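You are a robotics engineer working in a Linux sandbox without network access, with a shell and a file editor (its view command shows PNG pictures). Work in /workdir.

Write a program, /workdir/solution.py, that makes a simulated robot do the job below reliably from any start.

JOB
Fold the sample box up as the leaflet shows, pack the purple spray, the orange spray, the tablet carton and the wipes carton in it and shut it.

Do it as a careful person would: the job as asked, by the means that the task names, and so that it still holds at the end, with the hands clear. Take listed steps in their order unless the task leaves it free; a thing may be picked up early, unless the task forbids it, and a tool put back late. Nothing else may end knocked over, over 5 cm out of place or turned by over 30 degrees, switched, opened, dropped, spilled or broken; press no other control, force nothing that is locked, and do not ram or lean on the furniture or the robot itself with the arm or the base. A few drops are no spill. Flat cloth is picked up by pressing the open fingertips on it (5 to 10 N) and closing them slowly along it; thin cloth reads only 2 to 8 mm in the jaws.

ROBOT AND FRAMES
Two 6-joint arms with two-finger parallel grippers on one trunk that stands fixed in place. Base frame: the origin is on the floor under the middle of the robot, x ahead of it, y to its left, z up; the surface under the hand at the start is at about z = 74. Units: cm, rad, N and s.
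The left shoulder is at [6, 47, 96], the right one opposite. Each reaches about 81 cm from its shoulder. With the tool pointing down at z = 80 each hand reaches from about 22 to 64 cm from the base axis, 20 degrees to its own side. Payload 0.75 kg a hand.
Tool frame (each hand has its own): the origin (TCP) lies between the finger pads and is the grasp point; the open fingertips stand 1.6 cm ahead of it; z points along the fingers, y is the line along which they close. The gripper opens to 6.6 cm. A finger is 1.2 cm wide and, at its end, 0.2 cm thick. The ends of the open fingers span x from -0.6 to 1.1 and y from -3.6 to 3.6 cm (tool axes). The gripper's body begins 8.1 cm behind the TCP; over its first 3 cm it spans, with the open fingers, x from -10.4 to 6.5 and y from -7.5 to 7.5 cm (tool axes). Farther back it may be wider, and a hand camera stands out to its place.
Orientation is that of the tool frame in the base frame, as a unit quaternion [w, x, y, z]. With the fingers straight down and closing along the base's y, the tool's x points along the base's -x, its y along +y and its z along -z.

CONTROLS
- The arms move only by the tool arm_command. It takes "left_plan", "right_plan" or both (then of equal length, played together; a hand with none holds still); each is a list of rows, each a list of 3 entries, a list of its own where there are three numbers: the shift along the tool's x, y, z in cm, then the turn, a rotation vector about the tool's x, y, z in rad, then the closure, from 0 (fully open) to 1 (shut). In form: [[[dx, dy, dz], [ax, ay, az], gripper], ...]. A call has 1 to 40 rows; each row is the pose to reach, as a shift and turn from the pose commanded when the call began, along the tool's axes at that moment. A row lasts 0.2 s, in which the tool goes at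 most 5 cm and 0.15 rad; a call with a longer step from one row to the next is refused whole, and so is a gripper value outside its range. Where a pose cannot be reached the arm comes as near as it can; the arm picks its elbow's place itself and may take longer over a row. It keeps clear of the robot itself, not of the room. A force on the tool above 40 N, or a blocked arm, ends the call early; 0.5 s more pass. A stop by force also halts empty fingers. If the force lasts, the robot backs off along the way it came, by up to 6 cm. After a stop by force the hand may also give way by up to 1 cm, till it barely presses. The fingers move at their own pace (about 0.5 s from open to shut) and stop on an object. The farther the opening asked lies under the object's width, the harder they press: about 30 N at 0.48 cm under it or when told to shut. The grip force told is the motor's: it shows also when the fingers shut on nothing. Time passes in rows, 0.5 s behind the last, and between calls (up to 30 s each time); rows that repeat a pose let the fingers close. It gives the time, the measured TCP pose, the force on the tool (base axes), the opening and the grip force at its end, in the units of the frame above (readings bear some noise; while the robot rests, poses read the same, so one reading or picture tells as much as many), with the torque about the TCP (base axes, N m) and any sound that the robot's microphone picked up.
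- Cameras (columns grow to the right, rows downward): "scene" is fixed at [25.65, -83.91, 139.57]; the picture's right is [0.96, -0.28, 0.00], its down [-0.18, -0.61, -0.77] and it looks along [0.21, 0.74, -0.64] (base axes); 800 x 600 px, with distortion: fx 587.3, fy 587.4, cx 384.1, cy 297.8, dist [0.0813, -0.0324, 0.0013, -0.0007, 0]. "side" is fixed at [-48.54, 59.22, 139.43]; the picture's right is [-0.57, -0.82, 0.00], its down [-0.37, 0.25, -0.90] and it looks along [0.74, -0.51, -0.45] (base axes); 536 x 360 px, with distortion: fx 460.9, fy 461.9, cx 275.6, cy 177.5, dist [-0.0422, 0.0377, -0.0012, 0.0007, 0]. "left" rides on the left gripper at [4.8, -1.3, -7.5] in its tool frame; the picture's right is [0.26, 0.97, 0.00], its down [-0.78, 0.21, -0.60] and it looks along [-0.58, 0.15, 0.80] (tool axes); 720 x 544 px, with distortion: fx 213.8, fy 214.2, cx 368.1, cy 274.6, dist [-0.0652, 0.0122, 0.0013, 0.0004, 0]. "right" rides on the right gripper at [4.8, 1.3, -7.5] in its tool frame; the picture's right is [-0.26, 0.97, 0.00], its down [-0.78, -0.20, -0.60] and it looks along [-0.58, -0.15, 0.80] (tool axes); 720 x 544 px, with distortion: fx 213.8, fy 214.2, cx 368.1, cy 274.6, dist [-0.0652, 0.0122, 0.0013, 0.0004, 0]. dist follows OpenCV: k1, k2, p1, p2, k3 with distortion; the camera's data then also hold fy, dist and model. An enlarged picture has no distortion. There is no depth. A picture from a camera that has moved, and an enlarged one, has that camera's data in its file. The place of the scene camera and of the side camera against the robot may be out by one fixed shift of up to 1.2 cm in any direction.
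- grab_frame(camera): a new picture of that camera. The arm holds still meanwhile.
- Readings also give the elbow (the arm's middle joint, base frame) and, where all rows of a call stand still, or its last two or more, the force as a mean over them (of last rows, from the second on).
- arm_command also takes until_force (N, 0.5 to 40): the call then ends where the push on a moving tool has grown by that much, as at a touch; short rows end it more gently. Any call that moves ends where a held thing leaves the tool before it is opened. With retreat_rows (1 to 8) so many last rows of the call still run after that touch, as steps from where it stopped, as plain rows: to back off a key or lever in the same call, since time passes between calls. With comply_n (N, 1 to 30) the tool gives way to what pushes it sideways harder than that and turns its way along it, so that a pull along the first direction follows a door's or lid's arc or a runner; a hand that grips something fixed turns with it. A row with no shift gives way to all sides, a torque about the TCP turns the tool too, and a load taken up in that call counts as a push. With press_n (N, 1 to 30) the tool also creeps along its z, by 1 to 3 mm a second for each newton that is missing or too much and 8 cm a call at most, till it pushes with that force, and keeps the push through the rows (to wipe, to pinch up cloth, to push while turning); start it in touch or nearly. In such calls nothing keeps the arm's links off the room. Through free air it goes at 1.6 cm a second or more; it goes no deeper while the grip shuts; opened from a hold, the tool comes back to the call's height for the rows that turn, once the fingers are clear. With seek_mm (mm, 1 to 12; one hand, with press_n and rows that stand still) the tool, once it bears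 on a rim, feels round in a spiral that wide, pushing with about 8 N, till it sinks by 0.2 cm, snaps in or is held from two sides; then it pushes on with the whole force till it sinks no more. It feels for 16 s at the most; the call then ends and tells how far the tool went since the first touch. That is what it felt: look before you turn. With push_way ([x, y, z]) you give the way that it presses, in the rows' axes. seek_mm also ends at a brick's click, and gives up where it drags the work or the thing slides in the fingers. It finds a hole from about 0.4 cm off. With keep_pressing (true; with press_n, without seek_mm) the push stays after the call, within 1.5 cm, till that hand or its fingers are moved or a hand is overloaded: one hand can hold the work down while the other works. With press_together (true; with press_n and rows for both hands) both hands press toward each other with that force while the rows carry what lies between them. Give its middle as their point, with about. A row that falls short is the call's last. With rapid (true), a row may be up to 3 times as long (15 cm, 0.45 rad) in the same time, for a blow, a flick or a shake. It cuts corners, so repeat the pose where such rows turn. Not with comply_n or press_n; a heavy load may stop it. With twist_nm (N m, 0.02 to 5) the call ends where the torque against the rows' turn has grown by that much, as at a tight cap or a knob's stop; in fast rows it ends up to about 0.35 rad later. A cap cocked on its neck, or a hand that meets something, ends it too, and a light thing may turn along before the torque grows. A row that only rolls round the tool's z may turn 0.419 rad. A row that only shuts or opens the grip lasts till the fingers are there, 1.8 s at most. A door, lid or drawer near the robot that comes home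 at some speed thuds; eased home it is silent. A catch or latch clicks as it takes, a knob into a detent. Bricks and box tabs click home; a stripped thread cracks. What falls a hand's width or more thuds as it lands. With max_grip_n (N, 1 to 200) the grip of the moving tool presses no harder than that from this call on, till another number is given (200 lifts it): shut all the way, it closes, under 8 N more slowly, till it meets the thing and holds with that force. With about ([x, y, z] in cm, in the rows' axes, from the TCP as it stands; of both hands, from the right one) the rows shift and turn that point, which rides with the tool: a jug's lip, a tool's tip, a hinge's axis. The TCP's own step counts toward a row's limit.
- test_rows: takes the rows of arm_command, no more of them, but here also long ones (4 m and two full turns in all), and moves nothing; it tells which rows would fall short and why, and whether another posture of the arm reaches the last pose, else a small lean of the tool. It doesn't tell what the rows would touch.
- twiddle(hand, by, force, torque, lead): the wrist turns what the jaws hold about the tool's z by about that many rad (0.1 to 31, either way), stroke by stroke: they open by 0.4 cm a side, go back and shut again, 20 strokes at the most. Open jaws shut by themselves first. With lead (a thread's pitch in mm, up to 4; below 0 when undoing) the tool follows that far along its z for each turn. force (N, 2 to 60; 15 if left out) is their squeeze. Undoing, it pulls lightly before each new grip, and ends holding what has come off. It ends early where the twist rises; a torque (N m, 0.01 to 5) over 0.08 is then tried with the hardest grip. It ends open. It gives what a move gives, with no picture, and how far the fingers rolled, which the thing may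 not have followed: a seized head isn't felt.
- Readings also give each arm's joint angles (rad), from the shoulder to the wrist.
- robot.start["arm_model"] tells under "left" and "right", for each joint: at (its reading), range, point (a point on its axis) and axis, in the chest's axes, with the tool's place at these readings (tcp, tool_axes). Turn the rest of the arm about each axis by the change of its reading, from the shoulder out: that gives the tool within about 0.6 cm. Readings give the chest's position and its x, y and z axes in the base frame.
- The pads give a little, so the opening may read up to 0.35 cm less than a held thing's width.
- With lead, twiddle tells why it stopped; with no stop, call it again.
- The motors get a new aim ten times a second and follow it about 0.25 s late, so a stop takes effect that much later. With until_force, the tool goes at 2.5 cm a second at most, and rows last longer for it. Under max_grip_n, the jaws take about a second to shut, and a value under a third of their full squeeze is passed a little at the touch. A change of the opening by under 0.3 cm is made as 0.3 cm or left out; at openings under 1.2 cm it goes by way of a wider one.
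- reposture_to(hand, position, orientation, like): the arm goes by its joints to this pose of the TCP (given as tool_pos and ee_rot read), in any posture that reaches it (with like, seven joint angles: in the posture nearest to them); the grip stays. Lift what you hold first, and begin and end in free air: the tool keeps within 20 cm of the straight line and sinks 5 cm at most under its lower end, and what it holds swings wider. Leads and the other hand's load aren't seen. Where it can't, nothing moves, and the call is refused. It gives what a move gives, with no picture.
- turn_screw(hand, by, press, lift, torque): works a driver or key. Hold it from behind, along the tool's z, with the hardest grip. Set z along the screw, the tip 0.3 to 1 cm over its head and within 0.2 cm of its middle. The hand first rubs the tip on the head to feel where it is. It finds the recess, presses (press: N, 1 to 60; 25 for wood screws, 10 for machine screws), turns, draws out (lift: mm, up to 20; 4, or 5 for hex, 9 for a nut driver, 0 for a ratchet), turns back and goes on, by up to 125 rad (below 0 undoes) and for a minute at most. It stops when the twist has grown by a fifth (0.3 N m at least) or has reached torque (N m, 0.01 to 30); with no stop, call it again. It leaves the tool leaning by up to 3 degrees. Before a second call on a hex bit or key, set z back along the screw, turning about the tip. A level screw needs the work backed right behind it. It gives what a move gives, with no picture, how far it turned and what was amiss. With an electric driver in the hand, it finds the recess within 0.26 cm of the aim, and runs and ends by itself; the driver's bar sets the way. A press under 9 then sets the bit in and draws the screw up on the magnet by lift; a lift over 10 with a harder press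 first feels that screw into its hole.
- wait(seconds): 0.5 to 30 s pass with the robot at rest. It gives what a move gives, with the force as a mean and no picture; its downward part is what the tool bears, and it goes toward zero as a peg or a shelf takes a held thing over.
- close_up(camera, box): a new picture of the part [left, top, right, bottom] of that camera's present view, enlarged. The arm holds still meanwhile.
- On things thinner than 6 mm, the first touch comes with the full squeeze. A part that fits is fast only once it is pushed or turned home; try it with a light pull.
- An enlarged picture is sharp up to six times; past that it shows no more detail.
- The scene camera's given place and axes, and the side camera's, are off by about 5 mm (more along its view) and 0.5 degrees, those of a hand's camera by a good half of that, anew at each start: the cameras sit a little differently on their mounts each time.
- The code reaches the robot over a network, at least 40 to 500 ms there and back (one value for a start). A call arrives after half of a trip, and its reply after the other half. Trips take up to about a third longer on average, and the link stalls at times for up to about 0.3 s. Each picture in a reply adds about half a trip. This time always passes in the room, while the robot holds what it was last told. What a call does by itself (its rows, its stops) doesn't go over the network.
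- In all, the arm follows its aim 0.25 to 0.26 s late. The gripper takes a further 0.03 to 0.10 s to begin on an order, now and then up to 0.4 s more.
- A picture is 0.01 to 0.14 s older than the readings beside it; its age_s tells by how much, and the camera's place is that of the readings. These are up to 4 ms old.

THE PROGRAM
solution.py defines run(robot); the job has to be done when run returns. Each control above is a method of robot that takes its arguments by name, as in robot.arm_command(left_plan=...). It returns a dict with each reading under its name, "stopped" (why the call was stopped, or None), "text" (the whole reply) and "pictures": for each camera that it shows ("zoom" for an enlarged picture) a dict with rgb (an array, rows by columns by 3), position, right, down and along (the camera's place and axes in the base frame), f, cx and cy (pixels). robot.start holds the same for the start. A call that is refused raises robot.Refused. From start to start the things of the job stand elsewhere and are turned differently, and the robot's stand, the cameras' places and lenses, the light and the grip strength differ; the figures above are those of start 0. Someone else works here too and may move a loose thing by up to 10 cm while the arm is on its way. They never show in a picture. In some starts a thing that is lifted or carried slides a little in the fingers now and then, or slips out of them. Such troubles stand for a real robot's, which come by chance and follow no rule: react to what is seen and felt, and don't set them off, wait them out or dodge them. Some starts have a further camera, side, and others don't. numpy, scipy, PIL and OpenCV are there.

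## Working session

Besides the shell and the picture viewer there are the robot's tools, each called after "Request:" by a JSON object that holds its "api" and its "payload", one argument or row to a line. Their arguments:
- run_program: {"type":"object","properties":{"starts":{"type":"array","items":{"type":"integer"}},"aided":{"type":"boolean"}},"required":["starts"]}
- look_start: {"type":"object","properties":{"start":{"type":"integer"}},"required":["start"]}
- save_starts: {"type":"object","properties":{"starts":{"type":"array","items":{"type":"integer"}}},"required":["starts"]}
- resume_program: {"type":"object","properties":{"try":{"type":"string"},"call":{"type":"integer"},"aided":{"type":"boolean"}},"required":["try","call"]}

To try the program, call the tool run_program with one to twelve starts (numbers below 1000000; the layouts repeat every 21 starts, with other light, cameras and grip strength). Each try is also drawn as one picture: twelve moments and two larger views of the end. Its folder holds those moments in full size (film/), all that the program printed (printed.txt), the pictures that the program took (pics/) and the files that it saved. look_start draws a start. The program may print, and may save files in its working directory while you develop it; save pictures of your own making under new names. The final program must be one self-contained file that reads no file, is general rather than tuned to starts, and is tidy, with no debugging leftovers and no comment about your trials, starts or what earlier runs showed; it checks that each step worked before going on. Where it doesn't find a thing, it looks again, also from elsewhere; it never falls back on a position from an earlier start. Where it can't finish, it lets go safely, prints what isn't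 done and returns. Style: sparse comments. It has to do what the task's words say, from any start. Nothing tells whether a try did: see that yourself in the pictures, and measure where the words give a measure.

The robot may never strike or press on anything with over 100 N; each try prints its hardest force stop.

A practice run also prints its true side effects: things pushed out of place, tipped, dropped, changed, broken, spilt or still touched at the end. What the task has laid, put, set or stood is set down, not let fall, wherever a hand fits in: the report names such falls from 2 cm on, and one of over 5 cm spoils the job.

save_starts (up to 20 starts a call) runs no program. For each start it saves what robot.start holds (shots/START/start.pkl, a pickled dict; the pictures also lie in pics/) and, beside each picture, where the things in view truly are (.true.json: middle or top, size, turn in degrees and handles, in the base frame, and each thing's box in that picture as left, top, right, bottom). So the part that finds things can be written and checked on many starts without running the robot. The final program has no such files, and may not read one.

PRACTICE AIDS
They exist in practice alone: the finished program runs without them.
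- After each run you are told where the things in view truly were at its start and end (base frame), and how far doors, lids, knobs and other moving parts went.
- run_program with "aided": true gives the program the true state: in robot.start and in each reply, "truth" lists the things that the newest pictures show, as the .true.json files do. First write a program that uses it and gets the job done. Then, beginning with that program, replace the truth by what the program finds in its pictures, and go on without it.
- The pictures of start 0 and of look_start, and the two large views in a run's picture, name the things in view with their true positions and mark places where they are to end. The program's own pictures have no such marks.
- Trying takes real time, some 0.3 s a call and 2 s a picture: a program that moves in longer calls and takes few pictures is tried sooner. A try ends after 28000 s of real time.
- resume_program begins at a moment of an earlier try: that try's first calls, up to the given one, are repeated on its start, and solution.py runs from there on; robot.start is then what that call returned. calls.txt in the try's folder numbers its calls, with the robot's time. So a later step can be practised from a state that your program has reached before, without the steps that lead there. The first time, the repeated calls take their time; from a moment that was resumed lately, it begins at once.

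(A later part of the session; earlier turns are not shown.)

Request:
{"api": "run_program", "payload": {
  "starts": [102,103,105,106,107,108,109,110,111,112],
  "aided": true
}}

```text
start 102: the program ran to its end; ended at 1885 s after 1666 calls; force stops 1, the hardest at 40 N; side effects: none; picture: runs/122_start102/film.png
truly, at the start (base frame, cm): sample box middle [45.5, -5.3, 74.1], turned -169.0 degrees; purple spray middle [29.4, 26.4, 76.1], turned -77.0 degrees; sample box inside top [45.6, -5.5, 74.3], turned -169.0 degrees; orange spray middle [30.8, 20.2, 76.1], turned -77.0 degrees; tablet carton middle [41.7, 27.5, 75.1], turned -73.0 degrees; wipes carton middle [49.8, 25.7, 75.0], turned 24.0 degrees; bottle rest middle [30.0, 23.3, 74.6], turned -77.0 degrees; sample box right side middle [33.7, -7.6, 74.1], turned to 0.0 degrees (shut 90.0, open 0.0); sample box right front ear middle [31.6, 2.9, 74.1], turned to -0.0 degrees (shut 90.0, open 0.0); sample box right back ear middle [35.7, -18.0, 74.1], turned to 0.0 degrees (shut 90.0, open 0.0); sample box inner wall middle [42.5, 10.4, 74.1], turned to 0.0 degrees (shut 90.0, open 0.0); sample box wall top middle [43.0, 7.7, 74.1], turned to -0.0 degrees (shut 90.0, open 0.0); sample box front wall middle [43.5, 5.1, 74.1], turned to -0.0 degrees (shut 90.0, open 0.0); sample box back wall middle [47.5, -15.7, 74.1], turned to -0.0 degrees (shut 90.0, open 0.0); sample box left front ear middle [55.3, 7.5, 74.1], turned to -0.0 degrees (shut 90.0, open 0.0); sample box right lid wing middle [38.7, -28.0, 74.1], turned to 0.0 degrees (shut 90.0, open 0.0)
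truly, at the end (base frame, cm): sample box middle [33.8, 2.5, 74.1], turned 169.0 degrees; purple spray middle [32.5, -3.4, 75.9], turned 78.0 degrees; sample box inside top [33.7, 2.4, 74.3], turned 169.0 degrees; orange spray middle [33.0, 0.2, 75.9], turned -98.0 degrees; tablet carton middle [30.4, 5.2, 75.4], turned -100.0 degrees; wipes carton middle [37.8, 4.1, 75.3], turned 79.0 degrees; bottle rest middle [30.0, 24.0, 74.6], turned -78.0 degrees; sample box right front ear middle [28.7, 11.5, 76.5], turned to 89.6 degrees (shut 90.0, open 0.0); sample box wall top middle [35.3, 10.2, 79.0], turned to 80.2 degrees (shut 90.0, open 0.0); sample box front wall middle [35.4, 10.5, 76.6], turned to 89.5 degrees (shut 90.0, open 0.0); sample box inner wall middle [35.3, 9.9, 76.7], turned to 98.8 degrees (shut 90.0, open 0.0); sample box lid flap middle [35.2, 9.5, 76.7], turned to 88.9 degrees (shut 90.0, open 0.0); folded teal t-shirt middle [42.6, -62.0, 76.9], turned -89.0 degrees; folded teal t-shirt middle [42.2, -61.8, 74.9], turned -91.0 degrees; sample box left front ear middle [41.9, 8.9, 76.6], turned to 89.6 degrees (shut 90.0, open 0.0); sample box back wall middle [32.2, -5.5, 76.6], turned to 89.9 degrees (shut 90.0, open 0.0)
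truly, parts that move: sample box right side turns from 90 (shut) to 0 (open) degrees: 0 at the start, 0 to 161.1 on the way, 90.1 at the end; sample box right front ear turns from 90 (shut) to 0 (open) degrees: -0 at the start, -78.8 to 172 on the way, 89.6 at the end; sample box right back ear turns from 90 (shut) to 0 (open) degrees: 0 at the start, -78.7 to 172 on the way, 90 at the end; sample box inner wall turns from 90 (shut) to 0 (open) degrees: 0 at the start, 0 to 115.7 on the way, 98.8 at the end; sample box wall top turns from 90 (shut) to 0 (open) degrees: -0 at the start, -0 to 97.3 on the way, 80.2 at the end; sample box front wall turns from 90 (shut) to 0 (open) degrees: -0 at the start, -2.3 to 90.6 on the way, 89.5 at the end; sample box back wall turns from 90 (shut) to 0 (open) degrees: -0 at the start, -0.3 to 90.5 on the way, 89.9 at the end; sample box left front ear turns from 90 (shut) to 0 (open) degrees: -0 at the start, -78.9 to 172 on the way, 89.6 at the end
the box is folded, packed and shut

start 103: the program ran to its end; ended at 1853 s after 1835 calls; force stops 1, the hardest at 40 N; side effects: none; picture: runs/122_start103/film.png
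truly, at the start (base frame, cm): sample box middle [35.3, -6.8, 74.1], turned -149.0 degrees; purple spray middle [33.6, 24.0, 76.1], turned 180.0 degrees; sample box inside top [35.4, -6.9, 74.3], turned -149.0 degrees; orange spray middle [27.2, 24.0, 76.1], turned 180.0 degrees; tablet carton middle [59.2, 17.9, 75.1], turned 53.0 degrees; wipes carton middle [46.8, 19.5, 75.0], turned 164.0 degrees; sample box back wall middle [40.7, -15.9, 74.1], turned to -0.0 degrees (shut 90.0, open 0.0); sample box right side middle [24.9, -13.0, 74.1], turned to 0.0 degrees (shut 90.0, open 0.0); sample box front wall middle [29.9, 2.3, 74.1], turned to -0.0 degrees (shut 90.0, open 0.0); sample box right back ear middle [30.3, -22.0, 74.1], turned to 0.0 degrees (shut 90.0, open 0.0); sample box left side middle [45.7, -0.6, 74.1], turned to 0.0 degrees (shut 90.0, open 0.0); sample box wall top middle [28.5, 4.7, 74.1], turned to -0.0 degrees (shut 90.0, open 0.0); sample box right front ear middle [19.4, -3.7, 74.1], turned to -0.0 degrees (shut 90.0, open 0.0); sample box left back ear middle [51.0, -9.7, 74.1], turned to 0.0 degrees (shut 90.0, open 0.0); sample box inner wall middle [27.1, 7.0, 74.1], turned to 0.0 degrees (shut 90.0, open 0.0); sample box left front ear middle [40.2, 8.6, 74.1], turned to -0.0 degrees (shut 90.0, open 0.0)
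truly, at the end (base frame, cm): sample box middle [29.8, 4.6, 74.1], turned -180.0 degrees; purple spray middle [28.7, -1.0, 75.9], turned 92.0 degrees; sample box inside top [29.8, 4.5, 74.3], turned -180.0 degrees; orange spray middle [27.7, 2.9, 75.8], turned -92.0 degrees; tablet carton middle [33.6, 8.2, 75.4], turned -179.0 degrees; wipes carton middle [44.4, 18.1, 75.0], turned -180.0 degrees; sample box lid flap middle [30.0, -22.3, 83.8], turned to 61.6 degrees (shut 90.0, open 0.0); bottle rest middle [29.5, 24.0, 74.6], turned -179.0 degrees; sample box right lid wing middle [20.7, -14.7, 80.8], turned to 89.4 degrees (shut 90.0, open 0.0); sample box lid middle [30.0, -15.0, 79.0], turned to -1.4 degrees (shut 90.0, open 0.0); sample box wall top middle [29.8, 12.5, 79.0], turned to 82.3 degrees (shut 90.0, open 0.0); sample box left lid wing middle [39.3, -14.6, 80.8], turned to 87.0 degrees (shut 90.0, open 0.0); sample box front wall middle [29.8, 12.8, 76.6], turned to 89.4 degrees (shut 90.0, open 0.0); sample box right front ear middle [23.0, 12.4, 76.6], turned to 89.6 degrees (shut 90.0, open 0.0); sample box inner wall middle [29.8, 12.1, 76.7], turned to 96.8 degrees (shut 90.0, open 0.0); sample box left front ear middle [36.6, 12.5, 76.6], turned to 89.8 degrees (shut 90.0, open 0.0)
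truly, parts that move: sample box back wall turns from 90 (shut) to 0 (open) degrees: -0 at the start, -0.2 to 24.5 on the way, 23.6 at the end; sample box right side turns from 90 (shut) to 0 (open) degrees: 0 at the start, 0 to 161.8 on the way, 89.2 at the end; sample box front wall turns from 90 (shut) to 0 (open) degrees: -0 at the start, -2.1 to 90.6 on the way, 89.4 at the end; sample box right back ear turns from 90 (shut) to 0 (open) degrees: 0 at the start, -78.9 to 169.1 on the way, 87.4 at the end; sample box left side turns from 90 (shut) to 0 (open) degrees: 0 at the start, 0 to 161 on the way, 88.7 at the end; sample box wall top turns from 90 (shut) to 0 (open) degrees: -0 at the start, -0 to 97.3 on the way, 82.3 at the end; sample box right front ear turns from 90 (shut) to 0 (open) degrees: -0 at the start, -78.9 to 172 on the way, 89.6 at the end; sample box left back ear turns from 90 (shut) to 0 (open) degrees: 0 at the start, -78.4 to 161.5 on the way, 89.3 at the end
the wipes carton is not packed; not done: packing it, shutting it

start 105: the program ran to its end; ended at 2148 s after 1817 calls; force stops 3, the hardest at 40 N; side effects: none; picture: runs/122_start105/film.png
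truly, at the start (base frame, cm): sample box middle [43.4, -14.5, 74.1], turned 165.0 degrees; purple spray middle [31.5, 19.7, 76.1], turned -25.0 degrees; sample box inside top [43.3, -14.6, 74.3], turned 165.0 degrees; orange spray middle [37.3, 17.0, 76.1], turned -25.0 degrees; tablet carton middle [66.2, 16.3, 75.1], turned 137.0 degrees; wipes carton middle [54.1, 18.5, 75.0], turned 91.0 degrees; sample box right side middle [31.7, -11.3, 74.1], turned to 0.0 degrees (shut 90.0, open 0.0); sample box front wall middle [46.2, -4.3, 74.1], turned to -0.0 degrees (shut 90.0, open 0.0); sample box back wall middle [40.6, -24.7, 74.1], turned to -0.0 degrees (shut 90.0, open 0.0); sample box right front ear middle [34.6, -0.9, 74.1], turned to -0.0 degrees (shut 90.0, open 0.0); sample box wall top middle [46.9, -1.6, 74.1], turned to -0.0 degrees (shut 90.0, open 0.0); sample box right back ear middle [29.0, -21.4, 74.1], turned to 0.0 degrees (shut 90.0, open 0.0); sample box inner wall middle [47.6, 1.0, 74.1], turned to 0.0 degrees (shut 90.0, open 0.0); sample box left side middle [55.0, -17.6, 74.1], turned to 0.0 degrees (shut 90.0, open 0.0); sample box left front ear middle [57.8, -7.3, 74.1], turned to -0.0 degrees (shut 90.0, open 0.0); sample box left back ear middle [52.2, -27.8, 74.1], turned to 0.0 degrees (shut 90.0, open 0.0)
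truly, at the end (base frame, cm): sample box middle [31.6, 0.8, 74.1], turned 169.0 degrees; bottle rest middle [33.8, 18.5, 74.6], turned -25.0 degrees; sample box right front ear middle [26.5, 9.8, 76.6], turned to 89.6 degrees (shut 90.0, open 0.0); sample box wall top middle [33.1, 8.5, 79.0], turned to 81.0 degrees (shut 90.0, open 0.0); sample box front wall middle [33.2, 8.8, 76.6], turned to 89.5 degrees (shut 90.0, open 0.0); sample box inner wall middle [33.1, 8.1, 76.7], turned to 98.1 degrees (shut 90.0, open 0.0); sample box back wall middle [30.0, -7.4, 76.6], turned to 87.5 degrees (shut 90.0, open 0.0); sample box lid flap middle [33.0, 7.6, 76.7], turned to 86.1 degrees (shut 90.0, open 0.0); sample box left back ear middle [36.9, -8.3, 76.6], turned to 89.4 degrees (shut 90.0, open 0.0); sample box right back ear middle [23.2, -5.6, 76.6], turned to 89.9 degrees (shut 90.0, open 0.0); sample box left front ear middle [39.7, 7.1, 76.6], turned to 89.6 degrees (shut 90.0, open 0.0); sample box right side middle [22.1, 2.6, 76.6], turned to 89.4 degrees (shut 90.0, open 0.0); sample box right lid wing middle [22.5, 2.1, 76.9], turned to 89.3 degrees (shut 90.0, open 0.0); sample box lid middle [31.5, 0.1, 78.8], turned to 93.6 degrees (shut 90.0, open 0.0); sample box left lid wing middle [40.5, -1.4, 76.9], turned to 92.3 degrees (shut 90.0, open 0.0); folded teal t-shirt middle [47.6, -67.0, 76.9], turned -89.0 degrees
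truly, parts that move: sample box right side turns from 90 (shut) to 0 (open) degrees: 0 at the start, 0 to 161.5 on the way, 89.4 at the end; sample box front wall turns from 90 (shut) to 0 (open) degrees: -0 at the start, -3.1 to 90.6 on the way, 89.5 at the end; sample box back wall turns from 90 (shut) to 0 (open) degrees: -0 at the start, -0.2 to 90.5 on the way, 87.5 at the end; sample box right front ear turns from 90 (shut) to 0 (open) degrees: -0 at the start, -78.9 to 172 on the way, 89.6 at the end; sample box wall top turns from 90 (shut) to 0 (open) degrees: -0 at the start, -0 to 97.7 on the way, 81 at the end; sample box right back ear turns from 90 (shut) to 0 (open) degrees: 0 at the start, -78.9 to 172 on the way, 89.9 at the end; sample box inner wall turns from 90 (shut) to 0 (open) degrees: 0 at the start, 0 to 110.2 on the way, 98.1 at the end; sample box left side turns from 90 (shut) to 0 (open) degrees: 0 at the start, 0 to 161.7 on the way, 89.4 at the end
the box is folded, packed and shut

start 106: the program ran to its end; ended at 2115 s after 1756 calls; force stops 2, the hardest at 40 N; side effects: none; picture: runs/122_start106/film.png
truly, at the start (base frame, cm): sample box middle [42.3, -7.9, 74.1], turned 175.0 degrees; purple spray middle [39.8, 23.9, 76.1], turned -171.0 degrees; sample box inside top [42.2, -8.1, 74.3], turned 175.0 degrees; orange spray middle [33.5, 22.9, 76.1], turned -171.0 degrees; tablet carton middle [49.4, 17.5, 75.1], turned -111.0 degrees; wipes carton middle [59.1, 27.5, 75.0], turned -99.0 degrees; sample box right side middle [30.2, -6.8, 74.1], turned to 0.0 degrees (shut 90.0, open 0.0); sample box right front ear middle [31.2, 3.9, 74.1], turned to -0.0 degrees (shut 90.0, open 0.0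); sample box right back ear middle [29.3, -17.3, 74.1], turned to 0.0 degrees (shut 90.0, open 0.0); sample box front wall middle [43.2, 2.6, 74.1], turned to -0.0 degrees (shut 90.0, open 0.0); sample box back wall middle [41.3, -18.5, 74.1], turned to -0.0 degrees (shut 90.0, open 0.0); sample box wall top middle [43.5, 5.3, 74.1], turned to -0.0 degrees (shut 90.0, open 0.0); bottle rest middle [36.7, 23.4, 74.6], turned -171.0 degrees; sample box inner wall middle [43.7, 8.0, 74.1], turned to 0.0 degrees (shut 90.0, open 0.0); sample box left side middle [54.3, -9.0, 74.1], turned to 0.0 degrees (shut 90.0, open 0.0); sample box right lid wing middle [29.4, -27.8, 74.1], turned to 0.0 degrees (shut 90.0, open 0.0)
truly, at the end (base frame, cm): sample box middle [31.1, 0.6, 74.1], turned -167.0 degrees; purple spray middle [32.1, -5.0, 75.8], turned 104.0 degrees; orange spray middle [31.3, -2.1, 75.8], turned -78.0 degrees; bottle rest middle [36.6, 23.1, 74.6], turned -170.0 degrees; sample box wall top middle [29.3, 8.2, 79.0], turned to 85.9 degrees (shut 90.0, open 0.0); sample box right back ear middle [26.1, -8.6, 76.6], turned to 89.4 degrees (shut 90.0, open 0.0); sample box front wall middle [29.2, 8.5, 76.6], turned to 89.5 degrees (shut 90.0, open 0.0); sample box inner wall middle [29.4, 7.9, 76.6], turned to 94.6 degrees (shut 90.0, open 0.0); sample box lid flap middle [29.5, 7.5, 76.7], turned to 84.4 degrees (shut 90.0, open 0.0); sample box back wall middle [33.0, -7.5, 76.6], turned to 87.4 degrees (shut 90.0, open 0.0); sample box left back ear middle [39.6, -5.5, 76.6], turned to 89.5 degrees (shut 90.0, open 0.0); folded teal t-shirt middle [47.6, -62.0, 76.9], turned -89.0 degrees; sample box right lid wing middle [22.1, -1.9, 76.9], turned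 to 87.8 degrees (shut 90.0, open 0.0); folded teal t-shirt middle [47.2, -61.8, 74.9], turned -91.0 degrees; sample box right side middle [21.7, -1.6, 76.6], turned to 89.4 degrees (shut 90.0, open 0.0); sample box lid middle [31.2, -0.1, 78.8], turned to 93.7 degrees (shut 90.0, open 0.0)
truly, parts that move: sample box right side turns from 90 (shut) to 0 (open) degrees: 0 at the start, 0 to 160.7 on the way, 89.4 at the end; sample box right front ear turns from 90 (shut) to 0 (open) degrees: -0 at the start, -77.3 to 166.1 on the way, 89.6 at the end; sample box right back ear turns from 90 (shut) to 0 (open) degrees: 0 at the start, -77.3 to 168.9 on the way, 89.4 at the end; sample box front wall turns from 90 (shut) to 0 (open) degrees: -0 at the start, -2.7 to 90.6 on the way, 89.5 at the end; sample box back wall turns from 90 (shut) to 0 (open) degrees: -0 at the start, -0.6 to 90.5 on the way, 87.4 at the end; sample box wall top turns from 90 (shut) to 0 (open) degrees: -0 at the start, -0 to 97.4 on the way, 85.9 at the end; sample box inner wall turns from 90 (shut) to 0 (open) degrees: 0 at the start, 0 to 108.9 on the way, 94.6 at the end; sample box left side turns from 90 (shut) to 0 (open) degrees: 0 at the start, 0 to 154.3 on the way, 89.4 at the end
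the box is folded, packed and shut

start 107: the program ran to its end; ended at 1688 s after 1622 calls; force stops 1, the hardest at 40 N; side effects: none; picture: runs/122_start107/film.png
truly, at the start (base frame, cm): sample box middle [44.7, -5.1, 74.1], turned -178.0 degrees; purple spray middle [37.3, 22.3, 76.1], turned -3.0 degrees; sample box inside top [44.7, -5.3, 74.3], turned -178.0 degrees; orange spray middle [43.7, 22.0, 76.1], turned -3.0 degrees; tablet carton middle [63.2, 12.3, 75.1], turned 94.0 degrees; wipes carton middle [63.0, 21.2, 75.0], turned 13.0 degrees; bottle rest middle [40.4, 22.1, 74.6], turned -3.0 degrees; sample box inner wall middle [44.3, 10.9, 74.1], turned to 0.0 degrees (shut 90.0, open 0.0); sample box wall top middle [44.4, 8.2, 74.1], turned to -0.0 degrees (shut 90.0, open 0.0); sample box right side middle [32.7, -5.5, 74.1], turned to 0.0 degrees (shut 90.0, open 0.0); sample box right front ear middle [32.4, 5.3, 74.1], turned to -0.0 degrees (shut 90.0, open 0.0); sample box front wall middle [44.5, 5.4, 74.1], turned to -0.0 degrees (shut 90.0, open 0.0); sample box right back ear middle [33.0, -16.0, 74.1], turned to 0.0 degrees (shut 90.0, open 0.0); sample box back wall middle [45.0, -15.7, 74.1], turned to -0.0 degrees (shut 90.0, open 0.0); sample box left front ear middle [56.5, 5.9, 74.1], turned to -0.0 degrees (shut 90.0, open 0.0); sample box right lid wing middle [34.3, -26.4, 74.1], turned to 0.0 degrees (shut 90.0, open 0.0)
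truly, at the end (base frame, cm): sample box middle [40.6, 5.7, 74.1], turned 178.0 degrees; purple spray middle [40.1, 0.2, 75.9], turned -94.0 degrees; orange spray middle [41.2, 3.2, 75.8], turned 88.0 degrees; tablet carton middle [37.0, 8.2, 75.4], turned -93.0 degrees; wipes carton middle [44.5, 7.6, 75.3], turned 88.0 degrees; bottle rest middle [39.9, 22.1, 74.6], turned -4.0 degrees; sample box right front ear middle [34.2, 13.8, 76.6], turned to 89.6 degrees (shut 90.0, open 0.0); sample box wall top middle [40.9, 13.6, 79.0], turned to 84.0 degrees (shut 90.0, open 0.0); sample box front wall middle [40.9, 13.9, 76.6], turned to 89.4 degrees (shut 90.0, open 0.0); sample box inner wall middle [40.9, 13.2, 76.7], turned to 95.1 degrees (shut 90.0, open 0.0); sample box lid flap middle [40.9, 12.8, 76.6], turned to 88.2 degrees (shut 90.0, open 0.0); sample box right side middle [31.0, 6.1, 76.6], turned to 89.3 degrees (shut 90.0, open 0.0); sample box right lid wing middle [31.4, 5.8, 76.9], turned to 89.3 degrees (shut 90.0, open 0.0); sample box lid middle [40.6, 5.2, 78.8], turned to 92.0 degrees (shut 90.0, open 0.0); sample box right back ear middle [33.4, -1.9, 76.6], turned to 89.5 degrees (shut 90.0, open 0.0); folded teal t-shirt middle [52.7, -62.0, 76.9], turned -89.0 degrees
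truly, parts that move: sample box inner wall turns from 90 (shut) to 0 (open) degrees: 0 at the start, 0 to 100.3 on the way, 95.1 at the end; sample box wall top turns from 90 (shut) to 0 (open) degrees: -0 at the start, -0 to 97.4 on the way, 84 at the end; sample box right side turns from 90 (shut) to 0 (open) degrees: 0 at the start, 0 to 161.1 on the way, 89.3 at the end; sample box right front ear turns from 90 (shut) to 0 (open) degrees: -0 at the start, -78.7 to 171.1 on the way, 89.6 at the end; sample box front wall turns from 90 (shut) to 0 (open) degrees: -0 at the start, -0 to 90.6 on the way, 89.4 at the end; sample box right back ear turns from 90 (shut) to 0 (open) degrees: 0 at the start, -78.7 to 169.2 on the way, 89.5 at the end; sample box back wall turns from 90 (shut) to 0 (open) degrees: -0 at the start, -0.3 to 90.5 on the way, 89.5 at the end; sample box left front ear turns from 90 (shut) to 0 (open) degrees: -0 at the start, -34.4 to 162.2 on the way, 89.6 at the end
the box is folded, packed and shut

start 108: the program ran to its end; ended at 1875 s after 1710 calls; force stops 0; side effects: none; picture: runs/122_start108/film.png
truly, at the start (base frame, cm): sample box middle [44.8, -18.3, 74.1], turned -178.0 degrees; purple spray middle [40.4, 10.7, 76.1], turned 85.0 degrees; sample box inside top [44.8, -18.4, 74.3], turned -178.0 degrees; orange spray middle [41.0, 17.0, 76.1], turned 85.0 degrees; tablet carton middle [56.7, 2.7, 75.1], turned 110.0 degrees; wipes carton middle [61.8, 14.6, 75.0], turned -139.0 degrees; sample box right front ear middle [32.4, -7.9, 74.1], turned to -0.0 degrees (shut 90.0, open 0.0); sample box right side middle [32.7, -18.6, 74.1], turned to 0.0 degrees (shut 90.0, open 0.0); bottle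 rest middle [40.8, 13.8, 74.6], turned 85.0 degrees; sample box front wall middle [44.5, -7.7, 74.1], turned to -0.0 degrees (shut 90.0, open 0.0); sample box wall top middle [44.4, -4.9, 74.1], turned to -0.0 degrees (shut 90.0, open 0.0); sample box inner wall middle [44.3, -2.3, 74.1], turned to 0.0 degrees (shut 90.0, open 0.0); sample box right back ear middle [33.0, -29.1, 74.1], turned to 0.0 degrees (shut 90.0, open 0.0); sample box back wall middle [45.1, -28.8, 74.1], turned to -0.0 degrees (shut 90.0, open 0.0); sample box left front ear middle [56.5, -7.2, 74.1], turned to -0.0 degrees (shut 90.0, open 0.0); sample box left side middle [56.8, -17.9, 74.1], turned to 0.0 degrees (shut 90.0, open 0.0)
truly, at the end (base frame, cm): sample box middle [33.7, -3.8, 74.1], turned 172.0 degrees; purple spray middle [32.9, -9.5, 75.9], turned 81.0 degrees; orange spray middle [31.3, -6.1, 75.9], turned -98.0 degrees; tablet carton middle [30.1, -1.3, 75.4], turned 81.0 degrees; wipes carton middle [37.5, -1.5, 75.3], turned 171.0 degrees; sample box back wall middle [32.6, -11.9, 76.6], turned to 89.3 degrees (shut 90.0, open 0.0); sample box left back ear middle [39.5, -12.5, 76.6], turned to 89.5 degrees (shut 90.0, open 0.0); bottle rest middle [41.0, 14.1, 74.6], turned 85.0 degrees; sample box lid middle [33.6, -4.3, 78.8], turned to 92.2 degrees (shut 90.0, open 0.0); sample box right front ear middle [28.1, 4.9, 76.6], turned to 89.6 degrees (shut 90.0, open 0.0); sample box wall top middle [34.8, 4.0, 79.0], turned to 80.9 degrees (shut 90.0, open 0.0); sample box front wall middle [34.9, 4.3, 76.6], turned to 89.5 degrees (shut 90.0, open 0.0); sample box right lid wing middle [24.6, -2.8, 76.9], turned to 91.2 degrees (shut 90.0, open 0.0); sample box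 inner wall middle [34.8, 3.6, 76.7], turned to 98.1 degrees (shut 90.0, open 0.0); sample box right side middle [24.2, -2.4, 76.6], turned to 89.9 degrees (shut 90.0, open 0.0); sample box lid flap middle [34.7, 3.3, 76.6], turned to 87.9 degrees (shut 90.0, open 0.0)
truly, parts that move: sample box right front ear turns from 90 (shut) to 0 (open) degrees: -0 at the start, -78.9 to 163.9 on the way, 89.6 at the end; sample box right side turns from 90 (shut) to 0 (open) degrees: 0 at the start, 0 to 161.6 on the way, 89.9 at the end; sample box front wall turns from 90 (shut) to 0 (open) degrees: -0 at the start, -1.2 to 90.6 on the way, 89.5 at the end; sample box wall top turns from 90 (shut) to 0 (open) degrees: -0 at the start, -0 to 97.9 on the way, 80.9 at the end; sample box inner wall turns from 90 (shut) to 0 (open) degrees: 0 at the start, 0 to 112.8 on the way, 98.1 at the end; sample box right back ear turns from 90 (shut) to 0 (open) degrees: 0 at the start, -78.9 to 172 on the way, 89.9 at the end; sample box back wall turns from 90 (shut) to 0 (open) degrees: -0 at the start, -0.5 to 90.5 on the way, 89.3 at the end; sample box left front ear turns from 90 (shut) to 0 (open) degrees: -0 at the start, -78.9 to 172 on the way, 89.6 at the end
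the box is folded, packed and shut

start 109: the program ran to its end; ended at 1504 s after 1454 calls; force stops 1, the hardest at 40 N; side effects: none; picture: runs/122_start109/film.png
truly, at the start (base frame, cm): sample box middle [45.1, -3.2, 74.1], turned 171.0 degrees; purple spray middle [39.0, 26.3, 76.1], turned -76.0 degrees; sample box inside top [45.0, -3.4, 74.3], turned 171.0 degrees; orange spray middle [40.5, 20.1, 76.1], turned -76.0 degrees; tablet carton middle [53.6, 25.3, 75.1], turned 130.0 degrees; wipes carton middle [66.6, 21.7, 75.0], turned -146.0 degrees; sample box right side middle [33.1, -1.4, 74.1], turned to 0.0 degrees (shut 90.0, open 0.0); sample box right back ear middle [31.6, -11.8, 74.1], turned to 0.0 degrees (shut 90.0, open 0.0); sample box back wall middle [43.5, -13.6, 74.1], turned to -0.0 degrees (shut 90.0, open 0.0); sample box right front ear middle [34.7, 9.2, 74.1], turned to -0.0 degrees (shut 90.0, open 0.0); sample box right lid wing middle [31.0, -22.2, 74.1], turned to 0.0 degrees (shut 90.0, open 0.0); sample box front wall middle [46.6, 7.3, 74.1], turned to -0.0 degrees (shut 90.0, open 0.0); sample box lid middle [42.0, -23.6, 74.1], turned to 0.0 degrees (shut 90.0, open 0.0); sample box wall top middle [47.0, 10.0, 74.1], turned to -0.0 degrees (shut 90.0, open 0.0); sample box left side middle [57.0, -5.0, 74.1], turned to 0.0 degrees (shut 90.0, open 0.0); sample box left back ear middle [55.4, -15.4, 74.1], turned to 0.0 degrees (shut 90.0, open 0.0)
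truly, at the end (base frame, cm): sample box middle [36.2, 3.6, 74.1], turned -167.0 degrees; purple spray middle [37.9, -1.5, 75.9], turned 102.0 degrees; orange spray middle [36.5, 1.6, 75.9], turned -75.0 degrees; tablet carton middle [32.1, 5.2, 75.4], turned -77.0 degrees; bottle rest middle [39.6, 23.9, 74.6], turned -77.0 degrees; sample box wall top middle [34.5, 11.3, 79.0], turned to 81.6 degrees (shut 90.0, open 0.0); sample box front wall middle [34.4, 11.6, 76.6], turned to 89.5 degrees (shut 90.0, open 0.0); sample box right front ear middle [27.9, 9.8, 76.6], turned to 89.6 degrees (shut 90.0, open 0.0); sample box inner wall middle [34.6, 10.9, 76.7], turned to 97.5 degrees (shut 90.0, open 0.0); sample box lid flap middle [34.6, 10.6, 76.6], turned to 88.7 degrees (shut 90.0, open 0.0); sample box right back ear middle [31.1, -5.6, 76.6], turned to 89.6 degrees (shut 90.0, open 0.0); sample box lid middle [36.3, 3.1, 78.8], turned to 91.5 degrees (shut 90.0, open 0.0); sample box back wall middle [38.0, -4.3, 76.6], turned to 89.8 degrees (shut 90.0, open 0.0); sample box right lid wing middle [27.3, 1.4, 76.9], turned to 90.5 degrees (shut 90.0, open 0.0); sample box right side middle [26.8, 1.5, 76.6], turned to 89.3 degrees (shut 90.0, open 0.0); sample box left lid wing middle [45.2, 5.4, 76.9], turned to 91.0 degrees (shut 90.0, open 0.0)
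truly, parts that move: sample box right side turns from 90 (shut) to 0 (open) degrees: 0 at the start, 0 to 159.2 on the way, 89.3 at the end; sample box right back ear turns from 90 (shut) to 0 (open) degrees: 0 at the start, -72.6 to 168.3 on the way, 89.6 at the end; sample box back wall turns from 90 (shut) to 0 (open) degrees: -0 at the start, -0.8 to 90.5 on the way, 89.8 at the end; sample box right front ear turns from 90 (shut) to 0 (open) degrees: -0 at the start, -72.6 to 169.7 on the way, 89.6 at the end; sample box right lid wing turns from 90 (shut) to 0 (open) degrees: 0 at the start, -0.2 to 165.2 on the way, 90.5 at the end; sample box front wall turns from 90 (shut) to 0 (open) degrees: -0 at the start, -2.4 to 90.6 on the way, 89.5 at the end; sample box lid turns from 90 (shut) to 0 (open) degrees: 0 at the start, -1 to 91.5 on the way, 91.5 at the end; sample box wall top turns from 90 (shut) to 0 (open) degrees: -0 at the start, -0 to 97.9 on the way, 81.6 at the end
the box is folded, packed and shut

start 110: the program ran to its end; ended at 1859 s after 1719 calls; force stops 2, the hardest at 40 N; side effects: none; picture: runs/122_start110/film.png
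truly, at the start (base frame, cm): sample box middle [46.2, -2.8, 74.1], turned -158.0 degrees; purple spray middle [41.0, 25.5, 76.1], turned -8.0 degrees; sample box inside top [46.3, -3.0, 74.3], turned -158.0 degrees; orange spray middle [47.3, 24.6, 76.1], turned -8.0 degrees; tablet carton middle [70.6, 25.1, 75.1], turned -24.0 degrees; wipes carton middle [60.8, 16.8, 75.0], turned -103.0 degrees; bottle rest middle [44.1, 25.0, 74.6], turned -8.0 degrees; sample box inner wall middle [40.1, 12.0, 74.1], turned to 0.0 degrees (shut 90.0, open 0.0); sample box right side middle [35.0, -7.4, 74.1], turned to 0.0 degrees (shut 90.0, open 0.0); sample box right front ear middle [31.0, 2.5, 74.1], turned to -0.0 degrees (shut 90.0, open 0.0); sample box wall top middle [41.2, 9.5, 74.1], turned to -0.0 degrees (shut 90.0, open 0.0); sample box left front ear middle [53.3, 11.7, 74.1], turned to -0.0 degrees (shut 90.0, open 0.0); sample box front wall middle [42.2, 6.9, 74.1], turned to -0.0 degrees (shut 90.0, open 0.0); sample box right back ear middle [39.1, -17.1, 74.1], turned to 0.0 degrees (shut 90.0, open 0.0); sample box back wall middle [50.2, -12.6, 74.1], turned to -0.0 degrees (shut 90.0, open 0.0); sample box right lid wing middle [43.9, -26.4, 74.1], turned to 0.0 degrees (shut 90.0, open 0.0)
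truly, at the end (base frame, cm): sample box middle [36.1, 3.9, 74.1], turned -156.0 degrees; bottle rest middle [43.8, 25.0, 74.6], turned -8.0 degrees; sample box wall top middle [32.9, 11.1, 79.0], turned to 86.3 degrees (shut 90.0, open 0.0); sample box front wall middle [32.7, 11.4, 76.6], turned to 89.4 degrees (shut 90.0, open 0.0); sample box inner wall middle [33.0, 10.8, 76.6], turned to 92.8 degrees (shut 90.0, open 0.0); sample box lid flap middle [33.2, 10.4, 76.6], turned to 85.7 degrees (shut 90.0, open 0.0); sample box right front ear middle [26.7, 8.3, 76.6], turned to 89.6 degrees (shut 90.0, open 0.0); sample box right back ear middle [32.9, -6.1, 76.6], turned to 89.4 degrees (shut 90.0, open 0.0); sample box lid middle [36.4, 3.3, 78.8], turned to 94.0 degrees (shut 90.0, open 0.0); sample box left side middle [44.9, 7.9, 76.6], turned to 89.5 degrees (shut 90.0, open 0.0); sample box left lid wing middle [44.7, 7.3, 76.9], turned to 87.9 degrees (shut 90.0, open 0.0); sample box back wall middle [39.5, -3.6, 76.6], turned to 87.4 degrees (shut 90.0, open 0.0); sample box right lid wing middle [27.8, -0.3, 76.9], turned to 87.8 degrees (shut 90.0, open 0.0); sample box right side middle [27.3, 0.0, 76.6], turned to 89.4 degrees (shut 90.0, open 0.0); folded teal t-shirt middle [52.6, -62.0, 76.9], turned -89.0 degrees; folded teal t-shirt middle [52.2, -61.8, 74.9], turned -91.0 degrees
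truly, parts that move: sample box inner wall turns from 90 (shut) to 0 (open) degrees: 0 at the start, 0 to 110 on the way, 92.8 at the end; sample box right side turns from 90 (shut) to 0 (open) degrees: 0 at the start, 0 to 161.1 on the way, 89.4 at the end; sample box right front ear turns from 90 (shut) to 0 (open) degrees: -0 at the start, -78.5 to 169.6 on the way, 89.6 at the end; sample box wall top turns from 90 (shut) to 0 (open) degrees: -0 at the start, -0 to 97.2 on the way, 86.3 at the end; sample box left front ear turns from 90 (shut) to 0 (open) degrees: -0 at the start, -78.5 to 172 on the way, 89.6 at the end; sample box front wall turns from 90 (shut) to 0 (open) degrees: -0 at the start, -2.9 to 90.6 on the way, 89.4 at the end; sample box right back ear turns from 90 (shut) to 0 (open) degrees: 0 at the start, -78.5 to 169.2 on the way, 89.4 at the end; sample box back wall turns from 90 (shut) to 0 (open) degrees: -0 at the start, -1.9 to 90.5 on the way, 87.4 at the end
the box is folded, packed and shut

start 111: the program ran to its end; ended at 2093 s after 1748 calls; force stops 4, the hardest at 40 N; side effects: none; picture: runs/122_start111/film.png
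truly, at the start (base frame, cm): sample box middle [47.9, -7.4, 74.1], turned -165.0 degrees; purple spray middle [39.1, 17.7, 76.1], turned 92.0 degrees; sample box inside top [47.9, -7.5, 74.3], turned -165.0 degrees; orange spray middle [38.9, 24.1, 76.1], turned 92.0 degrees; tablet carton middle [71.8, 23.4, 75.1], turned 26.0 degrees; wipes carton middle [59.0, 24.8, 75.0], turned 72.0 degrees; bottle rest middle [39.1, 20.9, 74.6], turned 92.0 degrees; sample box right front ear middle [33.4, -0.2, 74.1], turned to -0.0 degrees (shut 90.0, open 0.0); sample box right side middle [36.3, -10.5, 74.1], turned to 0.0 degrees (shut 90.0, open 0.0); sample box inner wall middle [43.7, 8.1, 74.1], turned to 0.0 degrees (shut 90.0, open 0.0); sample box wall top middle [44.4, 5.5, 74.1], turned to -0.0 degrees (shut 90.0, open 0.0); sample box front wall middle [45.1, 2.8, 74.1], turned to -0.0 degrees (shut 90.0, open 0.0); sample box right back ear middle [39.1, -20.7, 74.1], turned to 0.0 degrees (shut 90.0, open 0.0); sample box left front ear middle [56.7, 6.2, 74.1], turned to -0.0 degrees (shut 90.0, open 0.0); sample box back wall middle [50.7, -17.6, 74.1], turned to -0.0 degrees (shut 90.0, open 0.0); sample box right lid wing middle [42.8, -30.5, 74.1], turned to 0.0 degrees (shut 90.0, open 0.0)
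truly, at the end (base frame, cm): sample box middle [35.1, 3.0, 74.1], turned 179.0 degrees; sample box inside top [35.1, 2.8, 74.3], turned 179.0 degrees; orange spray middle [34.6, 0.4, 75.8], turned -91.0 degrees; tablet carton middle [40.4, 5.5, 75.4], turned 2.0 degrees; wipes carton middle [31.4, 5.0, 75.3], turned 88.0 degrees; bottle rest middle [39.3, 21.0, 74.6], turned 92.0 degrees; sample box right front ear middle [28.5, 10.9, 76.6], turned to 89.6 degrees (shut 90.0, open 0.0); sample box wall top middle [35.2, 10.8, 79.0], turned to 84.3 degrees (shut 90.0, open 0.0); sample box front wall middle [35.2, 11.2, 76.6], turned to 89.5 degrees (shut 90.0, open 0.0); sample box inner wall middle [35.2, 10.5, 76.7], turned to 96.2 degrees (shut 90.0, open 0.0); sample box lid flap middle [35.2, 10.1, 76.7], turned to 87.0 degrees (shut 90.0, open 0.0); sample box left front ear middle [42.0, 10.7, 76.6], turned to 89.6 degrees (shut 90.0, open 0.0); sample box right back ear middle [28.0, -4.7, 76.6], turned to 90.2 degrees (shut 90.0, open 0.0); sample box right side middle [25.4, 3.2, 76.6], turned to 89.3 degrees (shut 90.0, open 0.0); sample box back wall middle [34.9, -5.2, 76.6], turned to 89.6 degrees (shut 90.0, open 0.0); sample box right lid wing middle [25.9, 2.9, 76.9], turned to 91.5 degrees (shut 90.0, open 0.0)
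truly, parts that move: sample box right front ear turns from 90 (shut) to 0 (open) degrees: -0 at the start, -33.9 to 168.3 on the way, 89.6 at the end; sample box right side turns from 90 (shut) to 0 (open) degrees: 0 at the start, 0 to 148.2 on the way, 89.3 at the end; sample box inner wall turns from 90 (shut) to 0 (open) degrees: 0 at the start, -0.1 to 109.6 on the way, 96.2 at the end; sample box wall top turns from 90 (shut) to 0 (open) degrees: -0 at the start, -0.2 to 97.3 on the way, 84.3 at the end; sample box front wall turns from 90 (shut) to 0 (open) degrees: -0 at the start, -2 to 90.6 on the way, 89.5 at the end; sample box right back ear turns from 90 (shut) to 0 (open) degrees: 0 at the start, -33.9 to 172 on the way, 90.2 at the end; sample box left front ear turns from 90 (shut) to 0 (open) degrees: -0 at the start, -76.3 to 167.7 on the way, 89.6 at the end; sample box back wall turns from 90 (shut) to 0 (open) degrees: -0 at the start, -0.3 to 90.5 on the way, 89.6 at the end
the box is folded, packed and shut

start 112: the program ran to its end; ended at 2233 s after 1570 calls; force stops 1, the hardest at 40 N; side effects: none; picture: runs/122_start112/film.png
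truly, at the start (base frame, cm): sample box middle [42.3, -9.8, 74.1], turned -173.0 degrees; purple spray middle [33.7, 25.1, 76.1], turned -65.0 degrees; sample box inside top [42.3, -9.9, 74.3], turned -173.0 degrees; orange spray middle [36.3, 19.2, 76.1], turned -65.0 degrees; tablet carton middle [48.7, 27.0, 75.1], turned -71.0 degrees; wipes carton middle [53.9, 17.4, 75.0], turned -116.0 degrees; bottle rest middle [34.9, 22.1, 74.6], turned -65.0 degrees; sample box right front ear middle [29.1, -0.5, 74.1], turned to -0.0 degrees (shut 90.0, open 0.0); sample box right side middle [30.3, -11.2, 74.1], turned to 0.0 degrees (shut 90.0, open 0.0); sample box inner wall middle [40.5, 6.1, 74.1], turned to 0.0 degrees (shut 90.0, open 0.0); sample box front wall middle [41.1, 0.7, 74.1], turned to -0.0 degrees (shut 90.0, open 0.0); sample box wall top middle [40.8, 3.5, 74.1], turned to -0.0 degrees (shut 90.0, open 0.0); sample box right back ear middle [31.6, -21.6, 74.1], turned to 0.0 degrees (shut 90.0, open 0.0); sample box back wall middle [43.5, -20.3, 74.1], turned to -0.0 degrees (shut 90.0, open 0.0); sample box left front ear middle [53.0, 2.3, 74.1], turned to -0.0 degrees (shut 90.0, open 0.0); sample box left side middle [54.3, -8.4, 74.1], turned to 0.0 degrees (shut 90.0, open 0.0)
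truly, at the end (base frame, cm): sample box middle [34.0, 2.1, 74.1], turned 179.0 degrees; purple spray middle [34.2, -4.1, 75.8], turned 90.0 degrees; orange spray middle [34.2, -0.7, 75.8], turned -83.0 degrees; bottle rest middle [34.7, 22.9, 74.6], turned -67.0 degrees; sample box wall top middle [34.1, 10.0, 79.0], turned to 81.0 degrees (shut 90.0, open 0.0); sample box front wall middle [34.1, 10.3, 76.6], turned to 89.5 degrees (shut 90.0, open 0.0); sample box inner wall middle [34.1, 9.6, 76.7], turned to 98.0 degrees (shut 90.0, open 0.0); sample box lid flap middle [34.1, 9.2, 76.7], turned to 89.0 degrees (shut 90.0, open 0.0); sample box right back ear middle [26.9, -5.6, 76.6], turned to 89.6 degrees (shut 90.0, open 0.0); sample box back wall middle [33.9, -6.1, 76.6], turned to 90.0 degrees (shut 90.0, open 0.0); sample box right lid wing middle [24.8, 2.0, 76.9], turned to 90.4 degrees (shut 90.0, open 0.0); sample box right side middle [24.3, 2.3, 76.6], turned to 89.3 degrees (shut 90.0, open 0.0); folded teal t-shirt middle [47.7, -62.0, 76.9], turned -89.0 degrees; sample box lid middle [34.0, 1.6, 78.8], turned to 91.2 degrees (shut 90.0, open 0.0); folded teal t-shirt middle [47.2, -61.8, 74.9], turned -91.0 degrees; sample box left back ear middle [40.8, -5.8, 76.6], turned to 89.6 degrees (shut 90.0, open 0.0)
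truly, parts that move: sample box right front ear turns from 90 (shut) to 0 (open) degrees: -0 at the start, -78.4 to 167.3 on the way, 89.6 at the end; sample box right side turns from 90 (shut) to 0 (open) degrees: 0 at the start, 0 to 161 on the way, 89.3 at the end; sample box inner wall turns from 90 (shut) to 0 (open) degrees: 0 at the start, 0 to 112.6 on the way, 98 at the end; sample box front wall turns from 90 (shut) to 0 (open) degrees: -0 at the start, -2.6 to 90.6 on the way, 89.5 at the end; sample box wall top turns from 90 (shut) to 0 (open) degrees: -0 at the start, -0 to 97.4 on the way, 81 at the end; sample box right back ear turns from 90 (shut) to 0 (open) degrees: 0 at the start, -78.3 to 164.8 on the way, 89.6 at the end; sample box back wall turns from 90 (shut) to 0 (open) degrees: -0 at the start, -0.2 to 90.5 on the way, 90 at the end; sample box left front ear turns from 90 (shut) to 0 (open) degrees: -0 at the start, -77.5 to 171.1 on the way, 89.6 at the end
the box is folded, packed and shut
```

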